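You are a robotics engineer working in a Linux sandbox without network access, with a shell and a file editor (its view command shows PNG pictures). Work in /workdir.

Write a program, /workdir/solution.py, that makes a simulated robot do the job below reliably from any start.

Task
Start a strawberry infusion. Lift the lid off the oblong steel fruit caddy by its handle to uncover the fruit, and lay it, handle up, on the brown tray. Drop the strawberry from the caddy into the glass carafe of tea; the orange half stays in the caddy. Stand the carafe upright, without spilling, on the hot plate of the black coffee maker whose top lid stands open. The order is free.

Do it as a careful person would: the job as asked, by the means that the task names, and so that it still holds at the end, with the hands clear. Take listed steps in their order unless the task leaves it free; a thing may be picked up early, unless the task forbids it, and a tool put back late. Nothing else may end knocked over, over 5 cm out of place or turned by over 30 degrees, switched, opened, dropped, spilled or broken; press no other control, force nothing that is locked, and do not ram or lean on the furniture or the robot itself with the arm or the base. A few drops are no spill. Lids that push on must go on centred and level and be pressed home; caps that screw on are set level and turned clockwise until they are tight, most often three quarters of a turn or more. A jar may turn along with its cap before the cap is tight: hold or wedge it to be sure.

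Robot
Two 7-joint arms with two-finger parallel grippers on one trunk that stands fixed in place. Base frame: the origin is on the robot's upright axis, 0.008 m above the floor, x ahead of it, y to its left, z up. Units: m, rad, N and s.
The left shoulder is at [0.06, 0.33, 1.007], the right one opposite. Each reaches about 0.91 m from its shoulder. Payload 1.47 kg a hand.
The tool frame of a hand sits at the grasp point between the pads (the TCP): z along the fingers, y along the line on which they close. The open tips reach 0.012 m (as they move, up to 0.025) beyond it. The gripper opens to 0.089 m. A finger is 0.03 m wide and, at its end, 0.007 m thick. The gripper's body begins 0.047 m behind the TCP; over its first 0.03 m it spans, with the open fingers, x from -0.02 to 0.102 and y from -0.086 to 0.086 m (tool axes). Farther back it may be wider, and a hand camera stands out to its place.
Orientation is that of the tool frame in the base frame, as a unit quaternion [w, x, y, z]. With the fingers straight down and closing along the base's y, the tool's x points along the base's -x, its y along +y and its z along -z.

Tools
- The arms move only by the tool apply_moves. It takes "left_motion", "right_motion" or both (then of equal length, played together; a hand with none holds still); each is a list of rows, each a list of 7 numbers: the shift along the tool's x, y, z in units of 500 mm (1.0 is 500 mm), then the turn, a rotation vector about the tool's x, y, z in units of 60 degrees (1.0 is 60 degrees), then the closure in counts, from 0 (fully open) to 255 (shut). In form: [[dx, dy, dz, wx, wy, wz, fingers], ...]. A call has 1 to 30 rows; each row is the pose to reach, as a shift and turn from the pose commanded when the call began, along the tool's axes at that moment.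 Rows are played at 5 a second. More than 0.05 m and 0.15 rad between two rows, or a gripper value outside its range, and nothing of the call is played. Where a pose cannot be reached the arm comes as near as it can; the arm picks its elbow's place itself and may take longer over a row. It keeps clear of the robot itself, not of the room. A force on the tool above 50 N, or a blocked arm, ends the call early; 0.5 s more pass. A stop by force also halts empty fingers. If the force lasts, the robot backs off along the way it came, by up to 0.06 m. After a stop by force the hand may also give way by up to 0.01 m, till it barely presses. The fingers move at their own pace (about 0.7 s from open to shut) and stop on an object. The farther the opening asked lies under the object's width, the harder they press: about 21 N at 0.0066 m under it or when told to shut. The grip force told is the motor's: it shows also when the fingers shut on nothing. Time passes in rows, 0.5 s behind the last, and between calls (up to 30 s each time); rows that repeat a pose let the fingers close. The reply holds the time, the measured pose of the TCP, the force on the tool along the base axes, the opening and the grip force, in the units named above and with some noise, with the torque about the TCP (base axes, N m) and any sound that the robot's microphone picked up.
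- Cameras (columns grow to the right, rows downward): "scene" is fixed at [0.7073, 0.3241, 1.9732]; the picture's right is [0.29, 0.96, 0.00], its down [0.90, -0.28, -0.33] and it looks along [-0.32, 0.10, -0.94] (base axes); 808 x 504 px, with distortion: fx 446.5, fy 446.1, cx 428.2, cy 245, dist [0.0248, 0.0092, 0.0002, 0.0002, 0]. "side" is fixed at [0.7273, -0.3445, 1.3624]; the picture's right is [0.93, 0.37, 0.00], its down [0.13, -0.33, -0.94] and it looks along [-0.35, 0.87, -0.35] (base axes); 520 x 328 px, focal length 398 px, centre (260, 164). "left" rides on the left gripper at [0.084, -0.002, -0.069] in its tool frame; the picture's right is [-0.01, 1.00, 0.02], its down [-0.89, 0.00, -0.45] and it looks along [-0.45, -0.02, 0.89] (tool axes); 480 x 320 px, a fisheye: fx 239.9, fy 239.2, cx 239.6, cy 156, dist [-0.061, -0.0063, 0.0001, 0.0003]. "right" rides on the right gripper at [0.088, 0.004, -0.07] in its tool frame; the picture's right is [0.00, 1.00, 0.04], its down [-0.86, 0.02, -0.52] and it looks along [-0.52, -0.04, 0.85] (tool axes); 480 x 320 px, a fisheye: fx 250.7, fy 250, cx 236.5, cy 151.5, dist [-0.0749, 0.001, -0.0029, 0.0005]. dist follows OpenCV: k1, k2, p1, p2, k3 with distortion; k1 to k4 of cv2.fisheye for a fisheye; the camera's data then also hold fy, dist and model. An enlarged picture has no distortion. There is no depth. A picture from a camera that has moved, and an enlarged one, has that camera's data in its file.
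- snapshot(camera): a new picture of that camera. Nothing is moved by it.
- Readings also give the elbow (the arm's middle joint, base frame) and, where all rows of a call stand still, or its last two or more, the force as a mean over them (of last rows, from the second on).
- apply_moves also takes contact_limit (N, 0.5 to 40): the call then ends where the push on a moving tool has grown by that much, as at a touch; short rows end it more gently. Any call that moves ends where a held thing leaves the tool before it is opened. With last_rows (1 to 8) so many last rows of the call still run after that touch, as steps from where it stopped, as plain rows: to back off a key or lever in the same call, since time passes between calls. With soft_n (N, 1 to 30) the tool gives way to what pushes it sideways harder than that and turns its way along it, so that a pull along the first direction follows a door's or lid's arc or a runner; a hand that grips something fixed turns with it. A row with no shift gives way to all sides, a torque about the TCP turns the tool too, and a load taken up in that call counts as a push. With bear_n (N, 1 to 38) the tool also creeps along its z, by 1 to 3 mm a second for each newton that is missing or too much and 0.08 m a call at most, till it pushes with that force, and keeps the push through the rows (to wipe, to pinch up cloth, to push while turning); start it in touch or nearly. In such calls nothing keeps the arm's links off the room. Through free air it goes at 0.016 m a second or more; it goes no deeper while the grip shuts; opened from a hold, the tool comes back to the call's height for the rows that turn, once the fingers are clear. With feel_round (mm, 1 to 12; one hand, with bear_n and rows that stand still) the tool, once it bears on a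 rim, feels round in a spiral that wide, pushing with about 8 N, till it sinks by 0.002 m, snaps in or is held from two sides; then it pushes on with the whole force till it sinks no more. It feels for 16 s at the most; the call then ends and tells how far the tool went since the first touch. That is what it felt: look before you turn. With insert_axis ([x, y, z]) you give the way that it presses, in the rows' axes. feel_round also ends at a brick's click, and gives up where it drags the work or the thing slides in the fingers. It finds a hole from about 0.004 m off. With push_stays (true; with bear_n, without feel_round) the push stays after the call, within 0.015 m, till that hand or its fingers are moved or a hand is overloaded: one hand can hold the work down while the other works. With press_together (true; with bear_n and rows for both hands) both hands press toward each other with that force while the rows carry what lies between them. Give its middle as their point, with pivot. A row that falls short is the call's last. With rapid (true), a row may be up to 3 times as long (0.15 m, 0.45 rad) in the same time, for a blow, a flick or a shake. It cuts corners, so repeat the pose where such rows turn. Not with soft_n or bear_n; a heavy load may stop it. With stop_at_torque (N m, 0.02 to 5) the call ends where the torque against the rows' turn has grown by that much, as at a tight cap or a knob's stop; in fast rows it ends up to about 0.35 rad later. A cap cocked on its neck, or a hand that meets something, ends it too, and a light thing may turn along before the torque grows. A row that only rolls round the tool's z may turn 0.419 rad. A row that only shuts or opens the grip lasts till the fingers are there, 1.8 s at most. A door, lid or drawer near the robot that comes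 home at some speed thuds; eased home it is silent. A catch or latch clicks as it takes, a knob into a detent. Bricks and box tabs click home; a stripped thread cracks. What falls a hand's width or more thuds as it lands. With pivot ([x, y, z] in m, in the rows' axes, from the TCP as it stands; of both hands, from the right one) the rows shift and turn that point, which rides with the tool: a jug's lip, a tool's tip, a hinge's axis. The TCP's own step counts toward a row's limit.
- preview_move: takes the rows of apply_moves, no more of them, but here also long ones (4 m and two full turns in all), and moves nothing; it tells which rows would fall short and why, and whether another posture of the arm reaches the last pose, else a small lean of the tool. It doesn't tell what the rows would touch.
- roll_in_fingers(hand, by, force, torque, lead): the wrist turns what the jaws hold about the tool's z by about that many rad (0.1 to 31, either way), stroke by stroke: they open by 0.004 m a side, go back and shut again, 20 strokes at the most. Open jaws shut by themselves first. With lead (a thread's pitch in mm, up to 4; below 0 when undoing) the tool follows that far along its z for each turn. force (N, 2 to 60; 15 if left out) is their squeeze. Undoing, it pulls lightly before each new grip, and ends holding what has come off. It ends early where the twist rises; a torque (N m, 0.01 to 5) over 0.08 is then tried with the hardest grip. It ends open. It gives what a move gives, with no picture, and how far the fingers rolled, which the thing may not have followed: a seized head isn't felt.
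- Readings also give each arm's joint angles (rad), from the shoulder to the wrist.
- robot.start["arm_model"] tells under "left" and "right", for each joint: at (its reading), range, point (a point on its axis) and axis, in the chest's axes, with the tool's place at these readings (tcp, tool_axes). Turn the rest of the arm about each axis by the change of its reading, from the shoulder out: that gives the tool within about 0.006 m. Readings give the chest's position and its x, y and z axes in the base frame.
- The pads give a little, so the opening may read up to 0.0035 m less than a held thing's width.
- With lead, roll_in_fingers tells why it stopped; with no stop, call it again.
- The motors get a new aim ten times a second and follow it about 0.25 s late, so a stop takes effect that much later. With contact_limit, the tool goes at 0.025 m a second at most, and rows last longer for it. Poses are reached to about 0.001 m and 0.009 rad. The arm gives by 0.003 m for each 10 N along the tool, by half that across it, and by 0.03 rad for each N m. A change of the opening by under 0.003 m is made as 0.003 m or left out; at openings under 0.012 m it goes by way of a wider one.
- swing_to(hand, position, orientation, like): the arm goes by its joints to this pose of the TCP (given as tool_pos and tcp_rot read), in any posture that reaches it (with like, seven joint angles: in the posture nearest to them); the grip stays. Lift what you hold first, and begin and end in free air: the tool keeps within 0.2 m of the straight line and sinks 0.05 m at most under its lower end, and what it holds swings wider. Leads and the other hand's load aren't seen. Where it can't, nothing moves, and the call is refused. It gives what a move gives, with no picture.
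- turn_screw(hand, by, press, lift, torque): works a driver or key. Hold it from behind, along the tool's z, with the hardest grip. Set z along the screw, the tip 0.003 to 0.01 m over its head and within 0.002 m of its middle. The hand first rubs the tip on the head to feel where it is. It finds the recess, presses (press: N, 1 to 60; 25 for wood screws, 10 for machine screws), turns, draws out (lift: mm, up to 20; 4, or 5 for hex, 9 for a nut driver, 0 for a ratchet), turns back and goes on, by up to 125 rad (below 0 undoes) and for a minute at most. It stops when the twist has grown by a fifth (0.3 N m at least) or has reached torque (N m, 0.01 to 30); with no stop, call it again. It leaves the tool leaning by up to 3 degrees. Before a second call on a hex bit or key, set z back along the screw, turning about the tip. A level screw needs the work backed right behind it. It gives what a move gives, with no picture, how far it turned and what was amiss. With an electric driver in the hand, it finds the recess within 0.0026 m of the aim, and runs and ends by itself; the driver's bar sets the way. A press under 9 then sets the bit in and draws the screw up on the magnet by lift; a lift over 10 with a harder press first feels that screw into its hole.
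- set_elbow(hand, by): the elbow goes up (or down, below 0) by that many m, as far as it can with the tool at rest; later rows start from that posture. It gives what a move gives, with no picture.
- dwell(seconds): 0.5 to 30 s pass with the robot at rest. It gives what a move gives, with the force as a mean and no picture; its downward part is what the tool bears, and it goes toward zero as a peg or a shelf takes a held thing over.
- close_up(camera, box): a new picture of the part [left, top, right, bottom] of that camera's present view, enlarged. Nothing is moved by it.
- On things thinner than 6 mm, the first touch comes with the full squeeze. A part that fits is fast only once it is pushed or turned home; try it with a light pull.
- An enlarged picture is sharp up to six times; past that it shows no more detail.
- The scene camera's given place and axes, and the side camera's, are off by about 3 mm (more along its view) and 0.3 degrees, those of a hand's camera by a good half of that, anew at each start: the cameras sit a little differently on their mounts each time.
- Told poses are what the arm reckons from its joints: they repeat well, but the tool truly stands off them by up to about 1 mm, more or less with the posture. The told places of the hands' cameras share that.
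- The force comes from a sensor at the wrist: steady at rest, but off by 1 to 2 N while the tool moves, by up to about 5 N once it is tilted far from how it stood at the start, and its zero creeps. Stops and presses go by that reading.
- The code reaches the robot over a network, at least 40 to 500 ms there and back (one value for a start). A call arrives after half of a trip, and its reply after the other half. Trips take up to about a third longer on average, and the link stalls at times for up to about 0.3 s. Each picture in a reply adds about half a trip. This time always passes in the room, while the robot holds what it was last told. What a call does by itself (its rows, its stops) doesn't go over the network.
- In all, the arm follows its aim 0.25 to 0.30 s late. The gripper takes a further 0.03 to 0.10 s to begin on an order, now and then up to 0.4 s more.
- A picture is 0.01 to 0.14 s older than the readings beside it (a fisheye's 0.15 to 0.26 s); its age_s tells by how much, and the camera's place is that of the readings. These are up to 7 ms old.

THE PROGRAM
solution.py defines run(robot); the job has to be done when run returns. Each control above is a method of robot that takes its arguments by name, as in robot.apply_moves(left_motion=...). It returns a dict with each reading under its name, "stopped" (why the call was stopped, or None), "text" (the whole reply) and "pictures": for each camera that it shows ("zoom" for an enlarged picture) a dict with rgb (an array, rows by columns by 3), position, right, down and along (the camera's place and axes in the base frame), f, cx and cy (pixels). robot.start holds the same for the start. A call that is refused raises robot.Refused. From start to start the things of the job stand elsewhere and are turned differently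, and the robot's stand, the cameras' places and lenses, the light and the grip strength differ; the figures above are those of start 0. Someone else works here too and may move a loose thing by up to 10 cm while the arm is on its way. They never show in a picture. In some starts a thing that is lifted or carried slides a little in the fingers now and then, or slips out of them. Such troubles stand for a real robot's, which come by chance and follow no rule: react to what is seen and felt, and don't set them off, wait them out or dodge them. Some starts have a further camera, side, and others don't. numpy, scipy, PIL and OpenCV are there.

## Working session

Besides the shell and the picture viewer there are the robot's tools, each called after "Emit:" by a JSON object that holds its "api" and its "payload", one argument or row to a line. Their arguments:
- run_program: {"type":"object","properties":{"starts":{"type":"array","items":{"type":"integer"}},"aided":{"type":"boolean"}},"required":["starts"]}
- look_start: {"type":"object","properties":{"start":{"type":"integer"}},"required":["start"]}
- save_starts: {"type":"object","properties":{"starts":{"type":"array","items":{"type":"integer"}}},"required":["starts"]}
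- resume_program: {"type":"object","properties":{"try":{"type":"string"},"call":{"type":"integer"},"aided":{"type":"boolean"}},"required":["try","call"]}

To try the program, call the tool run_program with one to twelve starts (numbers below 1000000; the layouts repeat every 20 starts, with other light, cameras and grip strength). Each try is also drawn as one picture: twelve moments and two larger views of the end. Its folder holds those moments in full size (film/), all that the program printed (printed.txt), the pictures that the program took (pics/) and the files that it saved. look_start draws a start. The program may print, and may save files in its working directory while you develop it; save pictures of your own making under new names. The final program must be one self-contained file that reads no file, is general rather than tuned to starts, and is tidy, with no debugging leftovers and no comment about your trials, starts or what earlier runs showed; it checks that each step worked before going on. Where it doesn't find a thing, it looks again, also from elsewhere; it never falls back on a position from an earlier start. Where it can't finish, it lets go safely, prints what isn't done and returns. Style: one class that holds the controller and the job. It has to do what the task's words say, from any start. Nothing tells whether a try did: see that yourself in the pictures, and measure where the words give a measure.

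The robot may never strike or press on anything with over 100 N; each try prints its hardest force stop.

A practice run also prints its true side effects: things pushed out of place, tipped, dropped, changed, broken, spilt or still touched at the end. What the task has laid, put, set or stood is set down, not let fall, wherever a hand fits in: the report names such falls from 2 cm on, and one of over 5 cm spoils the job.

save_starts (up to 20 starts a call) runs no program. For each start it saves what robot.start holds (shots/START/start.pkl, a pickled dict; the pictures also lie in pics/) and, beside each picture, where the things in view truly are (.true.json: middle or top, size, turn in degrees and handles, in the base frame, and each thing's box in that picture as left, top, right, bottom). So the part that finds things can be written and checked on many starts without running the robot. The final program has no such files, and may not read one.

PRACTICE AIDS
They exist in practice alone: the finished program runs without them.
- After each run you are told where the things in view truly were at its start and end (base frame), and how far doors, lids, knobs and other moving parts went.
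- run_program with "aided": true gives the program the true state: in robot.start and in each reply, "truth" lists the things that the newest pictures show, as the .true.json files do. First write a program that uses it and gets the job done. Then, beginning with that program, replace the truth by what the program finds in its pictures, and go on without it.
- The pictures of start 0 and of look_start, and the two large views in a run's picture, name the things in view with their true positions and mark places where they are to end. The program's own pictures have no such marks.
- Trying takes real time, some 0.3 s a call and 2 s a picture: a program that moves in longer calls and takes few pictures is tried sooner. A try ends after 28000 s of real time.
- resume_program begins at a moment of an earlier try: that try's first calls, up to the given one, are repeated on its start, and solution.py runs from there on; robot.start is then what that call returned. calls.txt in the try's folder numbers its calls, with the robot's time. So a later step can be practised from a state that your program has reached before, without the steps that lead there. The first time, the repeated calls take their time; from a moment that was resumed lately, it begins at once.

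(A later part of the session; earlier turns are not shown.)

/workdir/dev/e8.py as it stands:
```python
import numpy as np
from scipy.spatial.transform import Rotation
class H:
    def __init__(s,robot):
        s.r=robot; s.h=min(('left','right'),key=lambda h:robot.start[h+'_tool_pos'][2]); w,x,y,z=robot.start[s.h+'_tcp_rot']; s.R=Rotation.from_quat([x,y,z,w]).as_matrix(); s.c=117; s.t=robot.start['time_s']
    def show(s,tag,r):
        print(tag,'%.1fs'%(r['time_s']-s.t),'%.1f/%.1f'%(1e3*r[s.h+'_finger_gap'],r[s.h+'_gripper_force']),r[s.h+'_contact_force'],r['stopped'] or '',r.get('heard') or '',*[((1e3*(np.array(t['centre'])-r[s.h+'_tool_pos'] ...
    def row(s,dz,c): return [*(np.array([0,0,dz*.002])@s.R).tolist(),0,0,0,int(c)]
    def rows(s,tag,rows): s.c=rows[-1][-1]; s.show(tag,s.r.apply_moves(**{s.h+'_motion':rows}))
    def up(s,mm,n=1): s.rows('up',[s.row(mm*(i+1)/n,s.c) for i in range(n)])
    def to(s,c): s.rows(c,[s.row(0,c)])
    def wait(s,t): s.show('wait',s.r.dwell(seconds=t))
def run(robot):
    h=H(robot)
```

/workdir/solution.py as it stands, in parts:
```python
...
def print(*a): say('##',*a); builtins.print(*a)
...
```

```bash
cd /workdir; for r in runs/04[3-5]_*; do echo == $r; grep -A7 -E "^askew" $r/trace.txt 2>/dev/null | head -24 | sed -E 's/ q \[.*//; s/apply //; s/ +/ /g' | cut -c1-130 | awk 'NR<=9'; done
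```

```text
== runs/043_start49
== runs/044_start27
askew 24
pinch strawberry gap 0.0483 grip 0.2 tcp [ 1.5 -0.9 28.1] tilt 0 z 4 off [-247. -328.]
 .321.0 r 1 [ 0.587 -0.076 0.892] F [-0.6, 0.2, -0.1] gap 0.0317 5.6
 .322.4 r 3 [ 0.587 -0.076 0.896] F [-0.6, 0.0, -0.3] gap 0.0317 5.8
carry from strawberry gap 0.0317 grip 5.8 tcp [ 2.6 -3.8 28.5] tilt 1 z 8 off [-247. -325.]
 .325.3 r 11 [ 0.584 -0.075 1.064] F [-1.0, 0.4, -0.6] gap 0.0317 5.4
carry from strawberry gap 0.0317 grip 5.4 tcp [ 1.5 -3. 28.3] tilt 1 z 176 off [-249. -325.]
 .328.6 r 12 [0.68 0.178 1.073] F [-0.3, -0.1, -0.2] gap 0.0314 5.6
== runs/044_start31
askew 0
pinch strawberry gap 0.0481 grip 0.0 tcp [ 1.9 -0.1 27.9] tilt 0 z 4 off [-236. -362.]
 .237.0 r 1 [ 0.57 -0.101 0.9 ] F [0.0, 0.2, 0.2] gap 0.0312 6.2
 .238.2 r 3 [ 0.569 -0.101 0.905] F [0.0, 0.0, -0.3] gap 0.0312 5.9
carry from strawberry gap 0.0312 grip 5.9 tcp [ 1.5 -0.4 27.6] tilt 0 z 9 off [-236. -362.]
 .241.0 r 11 [ 0.566 -0.101 1.074] F [0.0, 0.0, 0.0] gap 0.0312 6.2
carry from strawberry gap 0.0312 grip 6.2 tcp [ 1.2 -0.4 27.8] tilt 0 z 178 off [-239. -363.]
 .244.8 r 15 [0.579 0.246 1.084] F [-0.2, -0.1, -0.1] gap 0.0312 6.6
== runs/044_start34
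askew -12
pinch strawberry gap 0.0484 grip 0.0 tcp [ 0.1 -0.1 28.4] tilt 0 z 4 off [-176. -354.]
 .212.3 l 1 [0.475 0.48 0.903] F [-0.3, 0.0, 0.3] gap 0.0312 6.8
 .213.6 l 3 [0.475 0.48 0.907] F [-0.2, 0.0, -0.2] gap 0.0312 7.4
carry from strawberry gap 0.0312 grip 7.4 tcp [ 1. 0.5 28.9] tilt 0 z 8 off [-178. -354.]
 .216.4 l 11 [0.469 0.477 1.075] F [-0.2, 0.2, -0.2] gap 0.0308 6.6
carry from strawberry gap 0.0308 grip 6.6 tcp [ 2.3 1. 30.8] tilt 3 z 174 off [-185. -352.]
 .220.2 l 16 [0.155 0.673 1.09 ] F [-0.3, -0.1, -0.2] gap 0.0304 5.1
== runs/044_start42
askew 12
pinch strawberry gap 0.0485 grip 0.0 tcp [ 2.9 -1. 29.3] tilt 0 z 4 off [-234. -357.]
 .246.0 r 1 [ 0.605 -0.047 0.9 ] F [0.0, -0.2, 0.0] gap 0.0313 5.0
 .247.2 r 3 [ 0.604 -0.047 0.905] F [-0.1, 0.0, -0.5] gap 0.0313 4.7
carry from strawberry gap 0.0313 grip 4.7 tcp [ 2.9 -2.2 28.8] tilt 1 z 9 off [-234. -356.]
 .250.1 r 11 [ 0.601 -0.049 1.072] F [0.1, -0.1, -0.6] gap 0.0313 4.4
carry from strawberry gap 0.0313 grip 4.4 tcp [ 1.5 -2.4 30.2] tilt 5 z 175 off [-236. -358.]
 .253.1 r 11 [0.653 0.2 1.084] F [-0.1, -0.6, -0.2] gap 0.0308 4.4
== runs/044_start49
askew -12
pinch strawberry gap 0.0484 grip 0.0 tcp [-0.1 0.1 29.5] tilt 0 z 4 off [-217. -345.]
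 .206.2 l 1 [0.501 0.416 0.884] F [0.3, 0.0, 0.2] gap 0.0312 6.1
 .207.4 l 3 [0.501 0.416 0.888] F [0.3, 0.1, 0.1] gap 0.0312 5.5
carry from strawberry gap 0.0312 grip 5.5 tcp [-0.3 1.4 29.5] tilt 0 z 9 off [-217. -346.]
 .210.2 l 11 [0.497 0.414 1.055] F [0.3, -0.1, -0.2] gap 0.0312 5.2
carry from strawberry gap 0.0312 grip 5.2 tcp [-0.1 0.9 29.4] tilt 1 z 176 off [-222. -345.]
 .214.0 l 16 [0.269 0.709 1.072] F [0.4, -0.3, -0.5] gap 0.0312 5.2
== runs/045_start100
askew -36
pinch strawberry gap 0.0485 grip 0.1 tcp [ 2.6 0.1 28.3] tilt 0 z 4 off [-236. -355.]
 .211.3 l 1 [0.469 0.401 0.884] F [0.2, -0.2, 0.5] gap 0.0328 5.9
 .212.9 l 3 [0.468 0.402 0.888] F [0.0, -0.2, -0.1] gap 0.0328 6.5
carry from strawberry gap 0.0328 grip 6.5 tcp [ 4.1 0.2 28.9] tilt 1 z 8 off [-237. -355.]
 .216.1 l 12 [0.469 0.397 1.06 ] F [0.0, 0.0, -0.5] gap 0.0325 5.5
carry from strawberry gap 0.0325 grip 5.5 tcp [ 3.2 0.3 29.1] tilt 1 z 180 off [-239. -359.]
 .220.2 l 16 [0.191 0.65 1.076] F [0.2, 0.2, -0.3] gap 0.0325 5.6
== runs/045_start101
askew -12
pinch strawberry gap 0.0483 grip 0.0 tcp [ 1.4 -0.7 30.2] tilt 0 z 4 off [-221. -327.]
 .245.0 l 1 [ 0.613 -0.069 0.897] F [-0.6, -0.7, 2.0] gap 0.0248 13.3
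 .245.8 l 3 [ 0.614 -0.068 0.897] F [-0.5, 0.0, 0.0] gap 0.0292 0.0
 STOP stopped in row 1 (left hand): the held thing left the tool; the commanded p
 .246.9 l 1 [ 0.614 -0.068 0.896] F [-0.7, 0.1, 0.0] gap 0.0292 0.1
 .248.2 l 1 [ 0.614 -0.069 0.896] F [-0.6, 0.0, 0.0] gap 0.0481 0.0
 .249.5 l 1 [ 0.614 -0.069 0.896] F [-0.7, -0.2, -0.3] gap 0.0265 1.4
--
== runs/045_start102
askew 24
pinch strawberry gap 0.049 grip 0.0 tcp [ 0.7 -0.5 29.3] tilt 0 z 4 off [-232. -349.]
 .314.8 r 1 [ 0.605 -0.038 0.901] F [0.2, 0.2, 0.5] gap 0.0313 4.5
 .316.1 r 3 [ 0.605 -0.038 0.905] F [0.1, 0.4, -0.3] gap 0.0313 4.9
carry from strawberry gap 0.0313 grip 4.9 tcp [ 2.5 -2.1 29.7] tilt 0 z 8 off [-234. -347.]
 .319.1 r 11 [ 0.603 -0.039 1.072] F [-0.1, 0.2, -0.7] gap 0.0313 3.9
carry from strawberry gap 0.0313 grip 3.9 tcp [ 2.6 -2. 28.9] tilt 0 z 176 off [-235. -348.]
 .322.7 r 11 [0.652 0.197 1.085] F [0.4, -0.1, -0.2] gap 0.0313 4.2
== runs/045_start103
askew -12
pinch strawberry gap 0.0484 grip 0.0 tcp [-1.2 1.6 29.2] tilt 0 z 4 off [-188. -319.]
 .404.6 r 1 [ 0.651 -0.104 0.897] F [0.1, -0.3, 0.5] gap 0.0312 7.0
 .406.1 r 3 [ 0.651 -0.104 0.902] F [0.0, -0.2, -0.1] gap 0.0312 6.9
carry from strawberry gap 0.0312 grip 6.9 tcp [-0.6 0.5 29.9] tilt 0 z 8 off [-188. -319.]
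 .409.2 r 11 [ 0.644 -0.103 1.068] F [0.2, 0.3, 0.0] gap 0.0312 6.7
carry from strawberry gap 0.0312 grip 6.7 tcp [-1. 0.8 30.2] tilt 0 z 174 off [-195. -319.]
 .412.9 r 12 [0.672 0.172 1.079] F [-0.3, 0.1, 0.0] gap 0.0312 7.4
== runs/045_start104
askew 12
pinch strawberry gap 0.048 grip 0.0 tcp [ 1. -1.3 30.9] tilt 0 z 4 off [-241. -347.]
 .278.6 l 1 [ 0.576 -0.021 0.886] F [0.1, -0.5, 0.5] gap 0.0312 3.9
 .280.0 l 3 [ 0.576 -0.021 0.89 ] F [0.4, -0.6, 0.0] gap 0.0312 3.9
carry from strawberry gap 0.0312 grip 3.9 tcp [ 2.5 -3.4 31.1] tilt 0 z 8 off [-243. -345.]
 .283.0 l 11 [ 0.573 -0.026 1.058] F [0.2, -0.8, -0.5] gap 0.0312 3.9
carry from strawberry gap 0.0312 grip 3.9 tcp [ 2.2 -3.5 30.4] tilt 1 z 177 off [-244. -351.]
 .288.1 l 21 [0.583 0.457 1.073] F [-0.1, -0.6, 0.0] gap 0.0312 4.2
== runs/045_start105
askew 24
pinch strawberry gap 0.0489 grip 0.1 tcp [ 0.6 -1.2 27.8] tilt 0 z 4 off [-213. -365.]
 .228.0 l 1 [0.497 0.427 0.892] F [0.0, 0.1, 0.1] gap 0.0316 5.1
 .229.5 l 3 [0.497 0.427 0.897] F [-0.2, 0.1, -0.2] gap 0.0316 5.2
carry from strawberry gap 0.0316 grip 5.2 tcp [ 1.7 -2.5 27.7] tilt 1 z 9 off [-215. -364.]
 .232.8 l 11 [0.496 0.425 1.064] F [-0.2, 0.3, -0.5] gap 0.0316 5.9
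carry from strawberry gap 0.0316 grip 5.9 tcp [ 1.1 -2.8 28. ] tilt 1 z 176 off [-216. -364.]
 .238.3 l 18 [0.174 0.709 1.08 ] F [-0.1, -0.1, -0.6] gap 0.0312 5.6
== runs/045_start106
askew 0
pinch strawberry gap 0.0484 grip 0.1 tcp [ 5.1 -0.5 28.6] tilt 0 z 4 off [-249. -344.]
 .231.0 l 1 [0.415 0.428 0.888] F [-0.1, 0.4, 0.8] gap 0.0317 6.4
 .232.4 l 3 [0.415 0.428 0.892] F [-0.2, 0.1, -0.1] gap 0.0317 6.2
carry from strawberry gap 0.0317 grip 6.2 tcp [ 4.9 -0.2 28.2] tilt 0 z 9 off [-249. -344.]
 .235.4 l 11 [0.418 0.434 1.06 ] F [0.0, 0.2, 0.0] gap 0.0312 5.5
carry from strawberry gap 0.0312 grip 5.5 tcp [ 4.8 -0.4 29.2] tilt 1 z 176 off [-243. -341.]
 .241.1 l 21 [0.032 0.731 1.075] F [-0.1, 0.1, -0.2] gap 0.0312 5.7
== runs/045_start107
== runs/045_start108
== runs/045_start109
askew -24
pinch strawberry gap 0.0488 grip 0.0 tcp [-0.3 2.5 27.8] tilt 0 z 4 off [-229. -345.]
 .267.4 l 1 [0.489 0.412 0.882] F [0.1, 0.0, -0.3] gap 0.0316 6.0
 .269.0 l 3 [0.489 0.41 0.886] F [0.5, -0.2, -0.3] gap 0.0316 5.6
carry from strawberry gap 0.0316 grip 5.6 tcp [ 0.7 3.8 28.5] tilt 1 z 8 off [-230. -347.]
 .272.0 l 11 [0.484 0.408 1.055] F [0.4, -0.1, -0.6] gap 0.0316 5.3
carry from strawberry gap 0.0316 grip 5.3 tcp [ 1.1 3.7 27.6] tilt 1 z 177 off [-236. -345.]
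 .276.1 l 16 [0.268 0.707 1.069] F [0.3, -0.2, -0.9] gap 0.0316 5.9
== runs/045_start110
askew -12
pinch strawberry gap 0.0479 grip 0.0 tcp [-1.3 -0.4 27.7] tilt 0 z 5 off [-192. -335.]
 .156.5 l 1 [0.593 0.261 0.888] F [0.0, -0.1, -0.1] gap 0.0314 5.9
 .158.1 l 3 [0.593 0.262 0.892] F [0.2, 0.2, -0.4] gap 0.0314 5.9
carry from strawberry gap 0.0314 grip 5.9 tcp [-1.1 1.7 29.1] tilt 2 z 8 off [-192. -337.]
 .161.1 l 11 [0.586 0.264 1.06 ] F [0.0, -0.2, -0.6] gap 0.0314 5.1
carry from strawberry gap 0.0314 grip 5.1 tcp [-0.1 1.1 28.4] tilt 2 z 177 off [-200. -335.]
 .165.2 l 16 [0.591 0.631 1.076] F [-0.1, -0.5, 0.0] gap 0.0314 5.4
== runs/045_start111
```

```bash
cd /workdir; grep -n -E " (23[0-9]|24[0-9])\.[0-9] s" runs/045_start101/calls.txt; for n in 100 102 103 104 105 106 109 110; do t=$(grep -A2 -m1 "^askew" runs/045_start$n/trace.txt | tail -1 | awk '{print substr($1,2)}'); grep -B2 " $t s" runs/045_start$n/calls.txt | tr '\n' ';'; echo; done; ls runs | tr '\n' ' '
```

```text
101:101 231.4 s dwell
102:102 233.0 s apply_moves
103:103 234.4 s dwell
104:104 236.0 s apply_moves
105:105 237.4 s dwell
106:106 239.0 s apply_moves
107:107 240.4 s dwell
108:108 241.5 s apply_moves
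109:109 242.9 s dwell
110:110 245.0 s apply_moves
111:111 245.8 s apply_moves
112:112 246.9 s apply_moves
113:113 248.2 s apply_moves
114:114 249.5 s apply_moves
94 208.6 s apply_moves;95 210.0 s dwell;96 211.3 s apply_moves;
153 312.3 s apply_moves;154 313.6 s dwell;155 314.8 s apply_moves;
192 401.3 s apply_moves;193 402.7 s dwell;194 404.6 s apply_moves;
128 275.9 s apply_moves;129 277.3 s dwell;130 278.6 s apply_moves;
99 225.1 s apply_moves;100 226.6 s dwell;101 228.0 s apply_moves;
105 228.0 s apply_moves;106 229.3 s dwell;107 231.0 s apply_moves;
130 264.2 s apply_moves;131 265.6 s dwell;132 267.4 s apply_moves;
96 153.8 s apply_moves;97 155.3 s dwell;98 156.5 s apply_moves;
002_start11 002_start4 003_start7 004_start7 005_start7 006_start27 006_start47 007_start4 008_start0 008_start4 009_start0 009_start18 009_start4 010_start21 010_start22 010_start23 010_start25 010_start26 010_start27 010_start28 010_start29 010_start30 010_start31 011_start22 012_start22 013_start22 014_start22 014_start42 015_start32 015_start33 015_start34 015_start35 015_start36 015_start37 015_start39 015_start41 015_start43 015_start49 016_start33 016_start34 017_start27 017_start31 017_start38 017_start40 017_start42 017_start44 017_start45 017_start46 018_start38 018_start46 019_start27 019_start31 019_start34 019_start38 019_start46 020_start27 021_start27 022_start27 023_start27 024_start27 025_start27 026_start27 027_start27 028_start46 029_start46 030_start46 031_start51 031_start54 031_start58 031_start63 031_start65 031_start67 032_start21 032_start25 032_start28 032_start36 033_start36 034_start36 035_start36 036_start36 037_start26 037_start33 037_start36 037_start49 038_start49 039_start49 040_start49 041_start49 042_start49 043_start49 044_start27 044_start31 044_start34 044_start42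 044_start49 045_start100 045_start101 045_start102 045_start103 045_start104 045_start105 045_start106 045_start107 045_start108 045_start109 045_start110 045_start111 
```

```bash
cd /workdir; for r in runs/02[0-9]_* runs/030_*; do echo == $r; head -c 900 $r/printed.txt; echo; done
```

```text
== runs/020_start27

== runs/021_start27

== runs/022_start27

== runs/023_start27
Traceback (most recent call last):
  File "solution.py", line 8, in run
    mv([[0]*6+[117],d+[117],d+[117]])
    ~~^^^^^^^^^^^^^^^^^^^^^^^^^^^^^^^
  File "solution.py", line 4, in mv
    def mv(rows): return robot.apply_moves(**{h+'_motion':rows})
                         ~~~~~~~~~~~~~~~~~^^^^^^^^^^^^^^^^^^^^^^
Refused: row 2 steps farther than a row can; nothing moved

== runs/024_start27

== runs/025_start27

== runs/026_start27

== runs/027_start27

== runs/028_start46

== runs/029_start46

== runs/030_start46
171: 31.6/5.9>5.9 171: 31.6/5.3>6.1 174: 31.6/7.6>8.1 174: 31.6/7.5>7.2 177: 31.2/10.0>9.8 177: 31.2/10.9>10.3 171: 32.0/5.4>5.5 171: 31.6/5.2>5.3
```

```bash
cd /workdir; for r in runs/020_* runs/021_* runs/022_* runs/024_* runs/028_* runs/029_*; do echo == $r; ls $r | tr '\n' ' '; echo; done; echo; cat runs/021_start27/solution.py; for f in runs/021_start27/*.txt; do case $f in *calls*|*printed*) ;; *) head -c 3500 $f;; esac; done; echo; cat runs/024_start27/solution.py;  for f in runs/024_start27/*.txt; do case $f in *calls*|*printed*) ;; *) head -c 2500 $f;; esac; done
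```

```text
== runs/020_start27
calls.txt film film.png out.txt printed.txt solution.py 
== runs/021_start27
calls.txt film film.png out.txt pics printed.txt solution.py 
== runs/022_start27
calls.txt film film.png out.txt printed.txt solution.py 
== runs/024_start27
calls.txt film film.png out.txt printed.txt solution.py 
== runs/028_start46
calls.txt film film.png out.txt printed.txt solution.py 
== runs/029_start46
calls.txt film film.png out.txt printed.txt solution.py 

def run(robot):
    h=min(('left','right'),key=lambda h:robot.start[h+'_tool_pos'][2]); out=[]
    def B(r):
        for t in r.get('truth') or []:
            if t['name']=='strawberry':
                b=str([round(1e3*x) for x in t['centre']+t['size']]+[t['yaw'],t['tilt']]); o,B.last=B.last,b; return b*(b!=o)
        return ''
    B.last=''
    def f(c):
        r0=robot.apply_moves(**{h+'_motion':[[0]*6+[c-12]]})
        r=robot.apply_moves(**{h+'_motion':[[0]*6+[c]]}); r2=robot.dwell(seconds=1)
        out.append('%.1f: %.1f %.1f %.1f F %.1f %.1f fz %.1f dt %.1f %s %s'%(88.9*(1-c/255),1e3*r0[h+'_finger_gap'],1e3*r[h+'_finger_gap'],1e3*r2[h+'_finger_gap'],r[h+'_gripper_force'],r2[h+'_gripper_force'],r2[h+'_contact_force'][2],r['time_s']-r0['time_s'],('S0' if r0['stopped'] else '')+('S1' if r['stopped'] else ''),B(r2)))
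        return r2[h+'_gripper_force']
    robot.close_up(camera=h,box=[150,140,330,260])
    for c in (151,155,157,159,160): f(c)
    for c in range(161,171):
        if max(f(c) for i in range(3))>5: break
    robot.close_up(camera=h,box=[150,140,330,260])
    open('out.txt','w').write('\n'.join(out)+'\n')
36.3: 40.3 36.5 36.5 F 0.2 0.0 fz 0.0 dt 1.1  [606, -45, 879, 39, 34, 29, -9.0, 0]
34.9: 39.7 34.9 34.9 F 0.2 0.6 fz 0.4 dt 1.1  [606, -44, 879, 39, 34, 29, -9.0, 1]
34.2: 38.7 34.6 34.6 F 1.1 1.1 fz 0.6 dt 1.0  [606, -44, 879, 39, 34, 29, -9.0, 0]
33.5: 38.1 33.3 33.3 F 0.1 0.2 fz -0.5 dt 1.3  [605, -44, 879, 39, 34, 29, -5.0, 9]
33.1: 37.1 33.3 33.3 F 0.8 0.4 fz -0.1 dt 0.9  [605, -44, 879, 39, 34, 29, -3.0, 3]
32.8: 37.1 33.6 33.6 F 0.4 0.4 fz -0.3 dt 1.2  [605, -44, 879, 39, 34, 29, -2.0, 0]
32.8: 37.1 32.6 32.6 F 1.2 0.9 fz -0.1 dt 1.2  [605, -44, 879, 39, 34, 29, -1.0, 0]
32.8: 36.8 32.6 32.6 F 0.6 0.6 fz -0.3 dt 1.5  
32.4: 36.8 33.3 33.3 F 0.2 0.0 fz -0.3 dt 1.1  
32.4: 37.1 32.6 32.6 F 1.6 0.7 fz -0.1 dt 1.4  
32.4: 36.5 32.6 32.6 F 1.4 0.5 fz -0.3 dt 1.1  
32.1: 35.5 32.3 32.3 F 1.8 1.2 fz -0.1 dt 1.6  
32.1: 36.5 31.7 31.7 F 0.1 0.3 fz -0.2 dt 1.7 S1 
32.1: 36.8 31.7 31.7 F 0.0 0.1 fz -0.3 dt 1.1  
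31.7: 35.5 31.7 31.7 F 0.1 0.0 fz -0.2 dt 1.2  
31.7: 35.5 31.7 31.7 F 0.1 0.0 fz -0.3 dt 1.2  
31.7: 35.5 31.7 31.7 F 0.1 0.0 fz -0.3 dt 0.9  
31.4: 35.5 31.7 31.7 F 0.0 0.0 fz -0.2 dt 1.1  
31.4: 35.5 31.7 31.7 F 0.0 0.0 fz -0.1 dt 1.2  
31.4: 35.5 31.7 31.7 F 0.1 0.0 fz -0.2 dt 1.1  
31.0: 34.9 30.7 30.7 F 0.6 0.3 fz -0.2 dt 1.5  
31.0: 34.9 30.7 30.7 F 0.3 0.3 fz -0.2 dt 0.9  
31.0: 34.9 30.7 30.7 F 0.1 0.1 fz -0.2 dt 1.5  
30.7: 34.9 30.7 30.7 F 0.0 0.1 fz -0.2 dt 0.9  
30.7: 34.9 30.7 30.7 F 0.1 0.0 fz -0.3 dt 1.1  
30.7: 34.9 30.7 30.7 F 0.0 0.0 fz -0.3 dt 1.1  
30.3: 33.9 30.4 30.4 F 0.9 0.7 fz -0.1 dt 1.0  
30.3: 34.6 30.7 30.7 F 0.6 0.6 fz -0.1 dt 1.2  
30.3: 34.6 30.7 30.7 F 0.9 0.6 fz -0.3 dt 0.9  
30.0: 33.6 30.4 30.4 F 1.3 1.4 fz -0.2 dt 1.6  
30.0: 33.9 30.4 30.4 F 0.4 0.8 fz -0.3 dt 1.2  
30.0: 34.6 30.1 30.1 F 1.3 1.5 fz -0.2 dt 1.1  
29.6: 33.9 29.1 29.1 F 0.0 0.1 fz -0.3 dt 1.8 S1 [605, -44, 879, 39, 34, 29, -1.0, 1]
29.6: 33.3 29.1 29.1 F 0.1 0.0 fz -0.3 dt 1.6  
29.6: 33.3 29.1 29.1 F 0.1 0.0 fz -0.5 dt 1.6  

import numpy as np
def run(robot):
    h=min(('left','right'),key=lambda h:robot.start[h+'_tool_pos'][2]); out=[]; rg=np.random.default_rng(1)
    def mv(rows): return robot.apply_moves(**{h+'_motion':rows})
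    at=np.zeros(6); c=170
    for i in range(70):
        to=rg.uniform(-1,1,6)*[.006,.005,.003,0,0,.17]-[0,0,.002,0,0,0]; d=(to-at).tolist(); at=to
        mv([[0]*6+[117],[x/3 for x in d]+[117],[2*x/3 for x in d]+[117],d+[117]])
        r=mv([[0]*6+[c]]); a,s=r[h+'_gripper_force'],bool(r['stopped'])
        out.append('%.1f/%.1f%s '%(1e3*r[h+'_finger_gap'],a,'S'*s))
        if s or a>9: c+=7; out.append('DENT ')
    open('out.txt','w').write(''.join(out)+'\n')
31.7/5.0 31.7/5.2 31.7/5.5 31.7/5.0 31.7/4.4 31.7/4.8 31.4/5.9 31.7/4.5 31.7/4.8 31.7/4.0 31.7/5.4 31.4/5.8 31.7/3.6 31.4/5.3 31.7/3.8 31.7/5.0 31.7/5.8 31.4/5.3 31.7/2.9 31.7/5.0 31.7/3.7 31.7/4.9 30.7/5.1 31.4/5.6 31.7/4.1 31.4/4.6 31.4/3.0 28.8/0.0 30.4/2.2 30.4/2.6 30.1/4.0 30.4/1.9 30.4/2.2 29.4/0.0S DENT 28.2/4.1 28.5/2.4 28.2/2.1 28.5/4.1 28.2/1.5 28.5/3.1 28.5/3.3 28.5/3.1 28.5/2.7 28.5/2.4 28.5/2.5 28.5/3.2 28.5/3.1 28.5/2.3 28.5/2.9 28.5/2.7 28.2/2.0 28.2/2.6 25.0/19.2 DENT 25.3/10.7 DENT 24.0/4.0 24.3/4.0 24.0/3.4 24.0/3.7 24.0/4.1 24.0/4.9 24.0/2.9 24.0/3.8 24.3/3.4 24.0/5.0 24.3/4.3 24.0/5.4 24.3/4.0 23.7/4.6 24.0/4.3 24.0/5.9 
```

```bash
cd /workdir; (cat dev/e8.py; echo "    h.to(172); h.wait(.5); h.to(117); h.wait(.5)") > solution.py
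```

```text
(no output)
```

Emit:
{"api": "resume_program", "payload": {
  "try": "045_start101",
  "call": 109,
  "aided": true
}}

```text
start 101: the program ran to its end; ended at 249 s after 4 calls; force stops 0; side effects: strawberry broken; picture: runs/046_start101/film.png
truly, at the start (base frame, m): pan lid middle [0.619, -0.144, 0.979], turned -11.0 degrees; serving tray middle [0.888, -0.21, 0.871], turned 86.0 degrees; coffee carafe middle [0.687, 0.288, 0.929], turned 58.0 degrees; front coffee maker hot plate top [0.901, 0.201, 0.896], turned -103.0 degrees
truly, at the end (base frame, m): pan lid middle [0.888, -0.208, 0.889], turned -5.0 degrees; serving tray middle [0.888, -0.21, 0.871], turned 86.0 degrees; strawberry middle [0.612, -0.069, 0.881], turned -8.0 degrees; coffee carafe middle [0.687, 0.288, 0.929], turned 58.0 degrees; front coffee maker hot plate top [0.901, 0.201, 0.896], turned -103.0 degrees; food pan middle [0.612, -0.133, 0.912], turned -13.0 degrees; orange half middle [0.594, -0.211, 0.884], turned -13.0 degrees; front coffee maker switch middle [0.817, 0.22, 0.876], turned to -0.0 degrees (shut 0.0, open 44.0); microwave counter left sliding door middle [0.518, -0.218, 0.499], slid to 0.0 (shut 0.0, open 0.354); front coffee maker middle [0.951, 0.19, 1.006], turned -103.0 degrees
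truly, parts that move: middle coffee maker lid turns from 0 (shut) to 100 (open) degrees: -0 at the start, -0 to -0 on the way, -0 at the end; front coffee maker switch turns from 0 (shut) to 44 (open) degrees: -0 at the start, -0 to -0 on the way, -0 at the end; back coffee maker lid turns from 0 (shut) to 100 (open) degrees: -0 at the start, -0 to -0 on the way, -0 at the end; front coffee maker lid turns from 0 (shut) to 100 (open) degrees: 100 at the start, 100 to 100 on the way, 100 at the end; microwave door turns from 0 (shut) to 95 (open) degrees: 0 at the start, 0 to 0 on the way, 0 at the end; microwave timer turns from 0 (shut) to 310 (open) degrees: 0 at the start, 0 to 0 on the way, 0 at the end; microwave counter left sliding door slides from 0 (shut) to 354 (open) mm: 0 at the start, 0 to 0 on the way, 0 at the end
172 2.2s 29.2/0.0 [-0.7, 0.0, 0.0] stopped in row 1 (left hand): the held thing left the tool; the commanded pose is now the measured one 
wait 1.2s 29.2/0.1 [-0.7, 0.0, -0.2]  
117 1.3s 48.1/0.2 [-0.7, -0.2, -0.3]  
wait 1.1s 48.1/0.1 [-0.8, 0.0, -0.3]
```

```bash
cd /workdir; (cat dev/e8.py; echo "    h.wait(.53); h.to(131); h.to(172); h.wait(.5)") > solution.py
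```

```text
(no output)
```

Emit:
{"api": "resume_program", "payload": {
  "try": "045_start101",
  "call": 109
}}

```text
start 101: the program ran to its end; ended at 249 s after 4 calls; force stops 0; side effects: strawberry is still touched; picture: runs/047_start101/film.png
truly, at the start (base frame, m): pan lid middle [0.619, -0.144, 0.979], turned -11.0 degrees; serving tray middle [0.888, -0.21, 0.871], turned 86.0 degrees; coffee carafe middle [0.687, 0.288, 0.929], turned 58.0 degrees; front coffee maker hot plate top [0.901, 0.201, 0.896], turned -103.0 degrees
truly, at the end (base frame, m): pan lid middle [0.888, -0.208, 0.889], turned -5.0 degrees; serving tray middle [0.888, -0.21, 0.871], turned 86.0 degrees; strawberry middle [0.612, -0.068, 0.882], turned -8.0 degrees; coffee carafe middle [0.687, 0.288, 0.929], turned 58.0 degrees; front coffee maker hot plate top [0.901, 0.201, 0.896], turned -103.0 degrees; food pan middle [0.612, -0.133, 0.912], turned -13.0 degrees; orange half middle [0.594, -0.211, 0.884], turned -13.0 degrees; front coffee maker switch middle [0.817, 0.22, 0.876], turned to -0.0 degrees (shut 0.0, open 44.0); microwave counter left sliding door middle [0.518, -0.218, 0.499], slid to 0.0 (shut 0.0, open 0.354); front coffee maker middle [0.951, 0.19, 1.006], turned -103.0 degrees
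truly, parts that move: front coffee maker switch turns from 0 (shut) to 44 (open) degrees: -0 at the start, -0 to -0 on the way, -0 at the end; microwave counter left sliding door slides from 0 (shut) to 354 (open) mm: 0 at the start, 0 to 0 on the way, 0 at the end
wait 1.1s 48.3/0.0 [-0.6, 0.1, 0.0]  
131 1.1s 43.3/0.1 [-0.6, 0.0, 0.0]  
172 2.1s 30.0/3.1 [-0.8, 0.1, -0.2] stopped in row 1 (left hand): the held thing left the tool; the commanded pose is now the measured one 
wait 1.1s 30.4/2.3 [-0.6, -0.1, -0.1]
```

```bash
cd /workdir; (cat dev/e8.py; echo "    h.to(175); h.wait(.5)
    for c in (175,175,175,174,174,174,173,173,173): h.to(117); h.to(c)") | sed "s/def show(s,tag,r):/def show(s,tag,r):\n        if tag==117: s.t=r['time_s']; return/; s/r\['stopped'\] or ''/'STOP'*bool(r['stopped'])/" > solution.py; head -n -2 solution.py > dev/e9.py
```

```text
(no output)
```

Emit:
{"api": "resume_program", "payload": {
  "try": "045_start101",
  "call": 109
}}

```text
start 101: the program ran to its end; ended at 266 s after 20 calls; force stops 0; side effects: strawberry broken; picture: runs/048_start101/film.png
truly, at the start (base frame, m): pan lid middle [0.619, -0.144, 0.979], turned -11.0 degrees; serving tray middle [0.888, -0.21, 0.871], turned 86.0 degrees; coffee carafe middle [0.687, 0.288, 0.929], turned 58.0 degrees; front coffee maker hot plate top [0.901, 0.201, 0.896], turned -103.0 degrees
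truly, at the end (base frame, m): pan lid middle [0.888, -0.208, 0.889], turned -5.0 degrees; serving tray middle [0.888, -0.21, 0.871], turned 86.0 degrees; strawberry middle [0.612, -0.069, 0.881], turned -8.0 degrees; coffee carafe middle [0.687, 0.288, 0.929], turned 58.0 degrees; front coffee maker hot plate top [0.901, 0.201, 0.896], turned -103.0 degrees; food pan middle [0.612, -0.133, 0.912], turned -13.0 degrees; orange half middle [0.594, -0.211, 0.884], turned -13.0 degrees; front coffee maker switch middle [0.817, 0.22, 0.876], turned to -0.0 degrees (shut 0.0, open 44.0); microwave counter left sliding door middle [0.518, -0.218, 0.499], slid to 0.0 (shut 0.0, open 0.354); front coffee maker middle [0.951, 0.19, 1.006], turned -103.0 degrees
truly, parts that move: front coffee maker switch turns from 0 (shut) to 44 (open) degrees: -0 at the start, -0 to -0 on the way, -0 at the end; microwave counter left sliding door slides from 0 (shut) to 354 (open) mm: 0 at the start, 0 to 0 on the way, 0 at the end
175 1.4s 26.0/20.7 [-0.5, -0.4, 1.4]  
wait 1.1s 27.9/0.0 [-0.6, 0.2, 0.0]  
175 1.1s 27.9/0.1 [-0.7, -0.1, -0.3]  
175 1.1s 27.9/0.0 [-0.6, 0.0, -0.1]  
175 1.3s 27.9/0.0 [-0.9, 0.0, -0.1]  
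174 1.3s 27.9/0.1 [-0.6, 0.1, -0.1]  
174 1.1s 27.9/0.0 [-0.7, 0.0, -0.1]  
174 1.0s 27.9/0.0 [-0.8, 0.1, -0.2]  
173 1.1s 28.8/0.0 [-0.7, -0.1, -0.2]  
173 1.1s 28.8/0.1 [-0.8, 0.1, -0.3]  
173 1.1s 28.8/0.0 [-0.8, 0.1, -0.3]
```

```bash
cd /workdir; (cat dev/e9.py; echo "    for c in (154,156,158,160,161,162,163,164,165,166,167,168,169,170): h.to(c); h.to(117)") > solution.py; cat runs/027_start27/out.txt | head -c 2500; echo; head -c 1200 runs/028_start46/out.txt; echo; head -c 1500 runs/029_start46/out.txt; cat runs/025_start27/solution.py; head -c 1500 runs/025_start27/out.txt
```

```text
30.7/3.4 31.4/3.7 29.4/0.0S 0.4 0.1 0.0 1.1 0.4 30.1/0.0 0.4 0.5 0.1 0.9 0.7 0.5 0.3 30.1/0.2 0.0 0.2 0.6 0.6 0.8 0.1 0.1 29.4/1.6 0.5 0.6 0.8 0.2 1.1 0.8 0.9 30.1/0.7 0.1 0.1 0.6 1.0 0.2 0.2 0.2 30.1/0.1 0.5 0.5 0.2 0.4 0.1 0.1 1.2 29.4/1.1 0.2 0.1 0.1 0.1 0.9 0.9 0.3 30.1/0.8 0.1 0.1 0.9 0.4 0.5 0.3 0.1 29.4/1.0 0.3 0.4 0.7 0.8 0.1 


32/6>6 32/6>6 32/6>6 32/6>6 32/5>5 32/6>5 32/6>6 32/5>6 32/5>5 32/5>5 32/6>5 32/6>6 32/6>5 32/5>5 32/5>6 32/6>6 32/6>6 32/6>6 32/6>6 32/6>7 32/6>7 32/5>5 32/5>4 32/5>6 32/6>6 32/6>5 
32/5>5 32/6>6 32/6>6 32/6>6 32/6>5 32/5>6 32/6>6 32/5>6 32/5>6 32/6>6 32/6>6 32/6>5 32/6>6 32/5>6 32/6>6 32/6>5 32/5>6 32/6>7 32/5>6 32/5>5 32/6>6 32/6>6 32/6>6 32/6>6 32/5>7 32/6>6 
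32/6>6 32/6>6 32/6>6 32/6>6 32/6>6 32/6>6 32/5>6 32/6>5 32/5>6 32/6>5 32/6>6 32/5>6 32/5>6 32/6>5 32/6>5 32/6>5 32/6>5 32/5>5 32/7>6 32/5>5 32/5>5 32/6>7 32/6>6 32/6>6 32/6>5 32/7>6 


162: 0.6 1.7 0.1S DENT 3.8 1.8 2.5 0.2 0.0 0.1 0.1 0.0 0.1 
163: 0.9 0.1 0.1 0.1 0.0 0.1 0.1 0.0 0.1 0.0 0.0 0.0 
164: 0.8 0.5 0.1 0.5 0.6 0.1 0.0 0.1 0.0 0.1 0.1 0.1 
165: 1.2 0.2 0.1 1.4 0.5 0.4 0.3 1.1 0.9 0.3 1.3 1.1 
166: 1.7 1.0 1.4 1.4 2.1 1.0 1.0 0.6 0.8 1.5 0.9 1.9 
170: 6.8S DENT 12.5 DENT 6.5 6.0 6.0 6.1 6.1 6.4 5.7 6.3 6.4 5.8 
import numpy as np
def run(robot):
    h=min(('left','right'),key=lambda h:robot.start[h+'_tool_pos'][2]); out=[]; rg=np.random.default_rng(1)
    def mv(rows): return robot.apply_moves(**{h+'_motion':rows})
    try:
        c=171
        for i in range(110):
            t=mv([[0]*6+[c-48]])['time_s']
            r=mv([[.002*(k%2),0,0,0,0,0,c-round(9.4*k)] for k in (4,3,2,1,0)]); a,s=r[h+'_gripper_force'],bool(r['stopped'])
            out.append('%.1f%s '%(a,'S'*s)+('(%.1fs) '%(r['time_s']-t) if i<4 else ''))
            if s or a>9 or a<1.5:
                r2=robot.dwell(seconds=1); b=r2[h+'_gripper_force']; out.append('[%.1f -> %.1f/%.1f] '%(1e3*r[h+'_finger_gap'],1e3*r2[h+'_finger_gap'],b))
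                if b<2.5: c+=4; out.append('DENT ')
        for i in range(3):
            t=mv([[0]*6+[c-48]])['time_s']
            r=robot.roll_in_fingers(hand=h,by=-.1*(-1)**i,force=4,lead=-1)
            out.append('\n%.1fs '%(r['time_s']-t)+' | '.join(l for l in r['text'].split('\n') if not any(k in l for k in('left_','joint','elbow','chest','torque:'))))
    finally: open('out.txt','w').write(''.join(out)+'\n')
8.7 (1.8s) 3.9 (2.4s) 7.3 (1.8s) 4.9 (1.8s) 4.5 5.1 4.3 5.4 5.1 4.9 5.9 5.0 10.2 [30.4 -> 30.7/4.2] 3.9 4.5 3.7 4.7 3.9 4.3 3.8 4.4 4.7 4.0 4.3 4.5 4.5 4.2 4.3 4.9 4.7 3.5 4.4 4.3 4.0 4.0 4.3 4.6 4.5 4.3 10.0 [30.4 -> 30.7/4.1] 3.8 4.3 4.9 4.0 4.3 4.3 4.0 4.6 4.6 3.8 3.9 3.5 5.0 4.0 3.8 4.2 3.8 4.0 4.1 3.8 4.5 3.8 4.5 4.8 4.3 4.4 3.7 3.9 3.8 3.9 3.7 3.9 4.5 4.6 4.9 4.9 5.1 4.2 4.2 4.4 4.3 4.0 5.1 3.7 4.5 4.1 4.2 5.3 4.6 3.7 5.7 4.7 5.0 4.0 4.3 5.0 4.7 4.3 4.2 4.0 4.7 3.7 4.3 4.3 4.8 4.8 4.9 4.3 3.8 4.3 
4.9s time_s: 522.8 | right_tool_pos: [0.6076, -0.0512, 0.8966] | right_tcp_rot: [-0.071, 0.949, 0.303, 0.056] | right_contact_force: [-0.6, 0.2, -0.1] | right_mean force: [-0.65, -0.15, -0.11] | right_finger_gap: 0.0237 | right_gripper_force: 0.1 | fingers rolled: -0.105 | strokes: 1
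4.8s time_s: 528.8 | right_tool_pos: [0.6075, -0.051, 0.8991] | right_tcp_rot: [-0.074, 0.963, 0.254, 0.051] | right_contact_force: [-0.4, -0.2, 0.2] | right_mean force: [-0.57, -0.09, 0.02] | right_finger_gap: 0.024 | right_gripper_force: 0.0 | fingers rolled: 0.105 | strokes: 1
4.9s time_s: 534.9 | right_tool_pos: [0.6082, -0.0495, 0.9067] | right_tcp_rot: [-0.07, 0.949, 0.303, 0.051] | right_contact_force: [-0.6, 0.0, -0.2] | right_mean force: [-0.73, 0.2, 0.25] | right_finger_gap: 0.0192 | right_gripper_force: 0.0 | fingers rolled: -0.105 | strokes: 1
```

Emit:
{"api": "resume_program", "payload": {
  "try": "045_start101",
  "call": 109
}}

```text
start 101: the program ran to its end; ended at 275 s after 28 calls; force stops 0; side effects: strawberry broken; picture: runs/049_start101/film.png
truly, at the start (base frame, m): pan lid middle [0.619, -0.144, 0.979], turned -11.0 degrees; serving tray middle [0.888, -0.21, 0.871], turned 86.0 degrees; coffee carafe middle [0.687, 0.288, 0.929], turned 58.0 degrees; front coffee maker hot plate top [0.901, 0.201, 0.896], turned -103.0 degrees
truly, at the end (base frame, m): pan lid middle [0.888, -0.208, 0.889], turned -5.0 degrees; serving tray middle [0.888, -0.21, 0.871], turned 86.0 degrees; strawberry middle [0.612, -0.068, 0.881], turned -7.0 degrees; coffee carafe middle [0.687, 0.288, 0.929], turned 58.0 degrees; front coffee maker hot plate top [0.901, 0.201, 0.896], turned -103.0 degrees; food pan middle [0.612, -0.133, 0.912], turned -13.0 degrees; orange half middle [0.594, -0.211, 0.884], turned -13.0 degrees; front coffee maker switch middle [0.817, 0.22, 0.876], turned to -0.0 degrees (shut 0.0, open 44.0); microwave counter left sliding door middle [0.518, -0.218, 0.499], slid to 0.0 (shut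 0.0, open 0.354); front coffee maker middle [0.951, 0.19, 1.006], turned -103.0 degrees
truly, parts that move: front coffee maker switch turns from 0 (shut) to 44 (open) degrees: -0 at the start, -0 to -0 on the way, -0 at the end; microwave counter left sliding door slides from 0 (shut) to 354 (open) mm: 0 at the start, 0 to 0 on the way, 0 at the end
154 1.1s 35.3/0.0 [-0.6, 0.1, -0.3]  
156 1.1s 34.4/0.0 [-0.6, 0.0, -0.2]  
158 1.5s 33.6/1.1 [-0.6, -0.1, -0.3]  
160 1.0s 33.6/0.1 [-0.7, -0.1, -0.2]  
161 1.1s 32.8/1.2 [-0.5, -0.1, 0.0]  
162 1.1s 33.2/0.4 [-0.6, 0.1, -0.1]  
163 1.1s 32.8/1.5 [-0.8, -0.1, 0.0]  
164 1.1s 32.3/1.5 [-0.8, -0.3, 0.1]  
165 1.1s 32.3/2.3 [-0.5, 0.1, 0.5]  
166 1.3s 31.9/2.2 [-1.0, -0.1, 0.0]  
167 1.8s 31.3/0.0 [-0.7, 0.0, -0.4] STOP 
168 1.1s 30.4/0.4 [-0.8, 0.2, -0.4]  
169 1.0s 30.4/0.1 [-0.6, 0.1, -0.4]  
170 1.0s 29.6/0.9 [-0.8, 0.2, -0.2]
```

```bash
cd /workdir; (cat dev/e9.py; echo "    for dz in (2,-1,-1,-1):
        h.up(dz)
        for i in range(3): h.to(171); h.to(117)") > solution.py; grep -A12 "232.*\|222.6" runs/045_start101/trace.txt | head -3 | cut -c1-200; ls runs/045_start101/pics | head -40 | tr '\n' ' '
```

```text
  .151.9 swing r 0 [ 0.516 -0.51   1.232] F [0.0, -0.2, -0.2] gap 0.026 0.0 q [-0.3  -0.    0.04  1.35 -0.23  1.61  0.46] dq 0.04
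  .153.7 swing r 0 [ 0.699 -0.164  1.182] F [-0.4, 0.1, -0.5] gap 0.026 0.0 q [ 0.39  0.37  0.01  1.14 -0.46  1.25  0.91] dq 0.01
  .156.4 apply r 5 [ 0.793 -0.143  1.087] F [-0.3, -0.3, 0.0] gap 0.026 0.1 q [ 0.37  0.8  -0.01  0.73 -0.44  1.21  0.9 ] 
000_left.json 000_left.png 000_right.json 000_right.png 000_scene.json 000_scene.png 000_side.json 000_side.png 004_scene.json 004_scene.png 005_scene.json 005_scene.png 006_scene.json 006_scene.png 007_scene.json 007_scene.png 008_zoom.json 008_zoom.png 012_zoom.json 012_zoom.png 014_zoom.json 014_zoom.png 017_zoom.json 017_zoom.png 020_zoom.json 020_zoom.png 023_zoom.json 023_zoom.png 026_zoom.json 026_zoom.png 029_zoom.json 029_zoom.png 032_zoom.json 032_zoom.png 036_scene.json 036_scene.png 040_zoom.json 040_zoom.png 042_zoom.json 042_zoom.png 
```

Emit:
{"api": "resume_program", "payload": {
  "try": "045_start101",
  "call": 109
}}

```text
start 101: the program ran to its end; ended at 275 s after 28 calls; force stops 0; side effects: strawberry broken; picture: runs/050_start101/film.png
truly, at the start (base frame, m): pan lid middle [0.619, -0.144, 0.979], turned -11.0 degrees; serving tray middle [0.888, -0.21, 0.871], turned 86.0 degrees; coffee carafe middle [0.687, 0.288, 0.929], turned 58.0 degrees; front coffee maker hot plate top [0.901, 0.201, 0.896], turned -103.0 degrees
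truly, at the end (base frame, m): pan lid middle [0.888, -0.208, 0.889], turned -5.0 degrees; serving tray middle [0.888, -0.21, 0.871], turned 86.0 degrees; strawberry middle [0.612, -0.068, 0.881], turned -8.0 degrees; coffee carafe middle [0.687, 0.288, 0.929], turned 58.0 degrees; front coffee maker hot plate top [0.901, 0.201, 0.896], turned -103.0 degrees; food pan middle [0.612, -0.133, 0.912], turned -13.0 degrees; orange half middle [0.594, -0.211, 0.884], turned -13.0 degrees; front coffee maker switch middle [0.817, 0.22, 0.876], turned to -0.0 degrees (shut 0.0, open 44.0); microwave counter left sliding door middle [0.518, -0.218, 0.499], slid to 0.0 (shut 0.0, open 0.354); front coffee maker middle [0.951, 0.19, 1.006], turned -103.0 degrees
truly, parts that move: front coffee maker switch turns from 0 (shut) to 44 (open) degrees: -0 at the start, -0 to -0 on the way, -0 at the end; microwave counter left sliding door slides from 0 (shut) to 354 (open) mm: 0 at the start, 0 to 0 on the way, 0 at the end
up 0.9s 48.3/0.0 [-0.6, 0.0, -0.3]  
171 2.2s 30.9/3.9 [-0.8, 0.0, -0.1]  
171 1.1s 30.4/4.3 [-0.6, -0.2, 0.1]  
171 1.1s 30.9/3.2 [-0.6, 0.0, 0.0]  
up 0.8s 48.1/0.0 [-0.8, 0.1, -0.2]  
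171 1.1s 30.9/3.2 [-0.8, -0.1, 0.0]  
171 2.1s 29.6/15.9 [-0.5, -0.2, 0.2]  
171 1.1s 29.6/0.8 [-0.8, 0.0, -0.4]  
up 0.9s 47.7/0.0 [-0.8, -0.1, 0.0]  
171 1.1s 29.6/0.4 [-0.6, 0.0, -0.2]  
171 1.1s 30.0/0.6 [-0.8, 0.0, -0.2]  
171 1.1s 29.2/1.5 [-0.8, 0.1, -0.1]  
up 0.9s 48.1/0.0 [-0.8, 0.1, -0.3]  
171 1.1s 29.6/0.6 [-0.8, 0.1, -0.2]  
171 1.1s 29.6/0.0 [-0.7, 0.1, -0.1]  
171 1.1s 29.6/0.7 [-0.6, 0.2, -0.1]
```

```bash
cd /workdir; (cat dev/e9.py; echo "    for c in (170,170,171,172,168,166):
        h.to(117); h.r.apply_moves(**{h.h+'_motion':[h.row(25,117),h.row(25,c)]}); h.c=c; h.up(-19,5); h.up(-6,4); h.wait(1)") > solution.py
```

```text
(no output)
```

Emit:
{"api": "resume_program", "payload": {
  "try": "045_start101",
  "call": 109
}}

```text
start 101: the program ran to its end; ended at 288 s after 30 calls; force stops 0; side effects: strawberry broken; picture: runs/051_start101/film.png
truly, at the start (base frame, m): pan lid middle [0.619, -0.144, 0.979], turned -11.0 degrees; serving tray middle [0.888, -0.21, 0.871], turned 86.0 degrees; coffee carafe middle [0.687, 0.288, 0.929], turned 58.0 degrees; front coffee maker hot plate top [0.901, 0.201, 0.896], turned -103.0 degrees
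truly, at the end (base frame, m): pan lid middle [0.888, -0.208, 0.889], turned -5.0 degrees; serving tray middle [0.888, -0.21, 0.871], turned 86.0 degrees; strawberry middle [0.613, -0.068, 0.881], turned -9.0 degrees; coffee carafe middle [0.687, 0.288, 0.929], turned 58.0 degrees; front coffee maker hot plate top [0.901, 0.201, 0.896], turned -103.0 degrees; food pan middle [0.612, -0.133, 0.912], turned -13.0 degrees; orange half middle [0.594, -0.211, 0.884], turned -13.0 degrees; front coffee maker switch middle [0.817, 0.22, 0.876], turned to -0.0 degrees (shut 0.0, open 44.0); microwave counter left sliding door middle [0.518, -0.218, 0.499], slid to 0.0 (shut 0.0, open 0.354); front coffee maker middle [0.951, 0.19, 1.006], turned -103.0 degrees
truly, parts that move: front coffee maker switch turns from 0 (shut) to 44 (open) degrees: -0 at the start, -0 to -0 on the way, -0 at the end; microwave counter left sliding door slides from 0 (shut) to 354 (open) mm: 0 at the start, 0 to 0 on the way, 0 at the end
up 3.2s 30.4/3.7 [-1.0, 0.2, 4.0]  
up 1.5s 31.3/5.4 [-0.6, 2.2, 6.0]  
wait 1.6s 31.5/4.0 [-0.3, 1.9, 4.3]  
up 4.0s 31.3/7.3 [-0.5, -0.2, 0.2]  
up 1.5s 30.9/3.7 [-0.3, 0.1, 2.3]  
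wait 1.6s 31.3/3.5 [0.1, -0.6, 2.3]  
up 4.0s 27.5/21.7 [-0.4, -0.6, 2.8]  
up 1.0s 29.2/0.0 [-0.8, -0.2, -0.1] STOP 
wait 1.6s 29.2/0.0 [-1.0, 0.0, -0.1]  
up 3.0s 29.2/0.0 [-0.7, 0.1, -0.3]  
up 1.5s 29.2/0.1 [-0.9, 0.2, -0.3]  
wait 1.6s 29.2/0.0 [-0.6, 0.0, -0.3]  
up 2.9s 30.4/0.0 [-0.6, 0.1, -0.1]  
up 1.6s 30.4/0.0 [-0.7, 0.2, -0.1]  
wait 1.6s 30.4/0.2 [-0.7, 0.2, 0.0]  
up 3.0s 31.3/0.1 [-0.8, 0.1, 0.0]  
up 1.4s 31.3/0.0 [-0.6, 0.1, -0.1]  
wait 1.7s 31.3/0.1 [-0.9, 0.1, -0.2]
```

```bash
cd /workdir; cat > dev/e10.py <<'E'
def poll(h,c,start=90,n=9):
    h.to(117) if start==117 else h.r.apply_moves(**{h.h+'_motion':[h.row(0,start)]})
    poll.k=-getattr(poll,'k',-1)
    r=h.r.apply_moves(**{h.h+'_motion':[[.002*poll.k,0,0,0,0,0,c]]}); t=r['time_s']; o=[]
    for i in range(n):
        o.append('%.2f:%.1f/%.1f'%(r['time_s']-t,1e3*r[h.h+'_finger_gap'],r[h.h+'_gripper_force']))
        r=h.r.preview_move(**{h.h+'_motion':[[0]*6+[c]]})
        if h.h+'_finger_gap' not in r: r=h.r.snapshot(camera=h.h)
    print(c,*o); h.c=c
E
(cat dev/e10.py dev/e9.py; echo "    print(list(robot.preview_move(left_motion=[[0]*6+[117]])))
    for c in (171,171,171,171): poll(h,c)") > solution.py
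```

```text
(no output)
```

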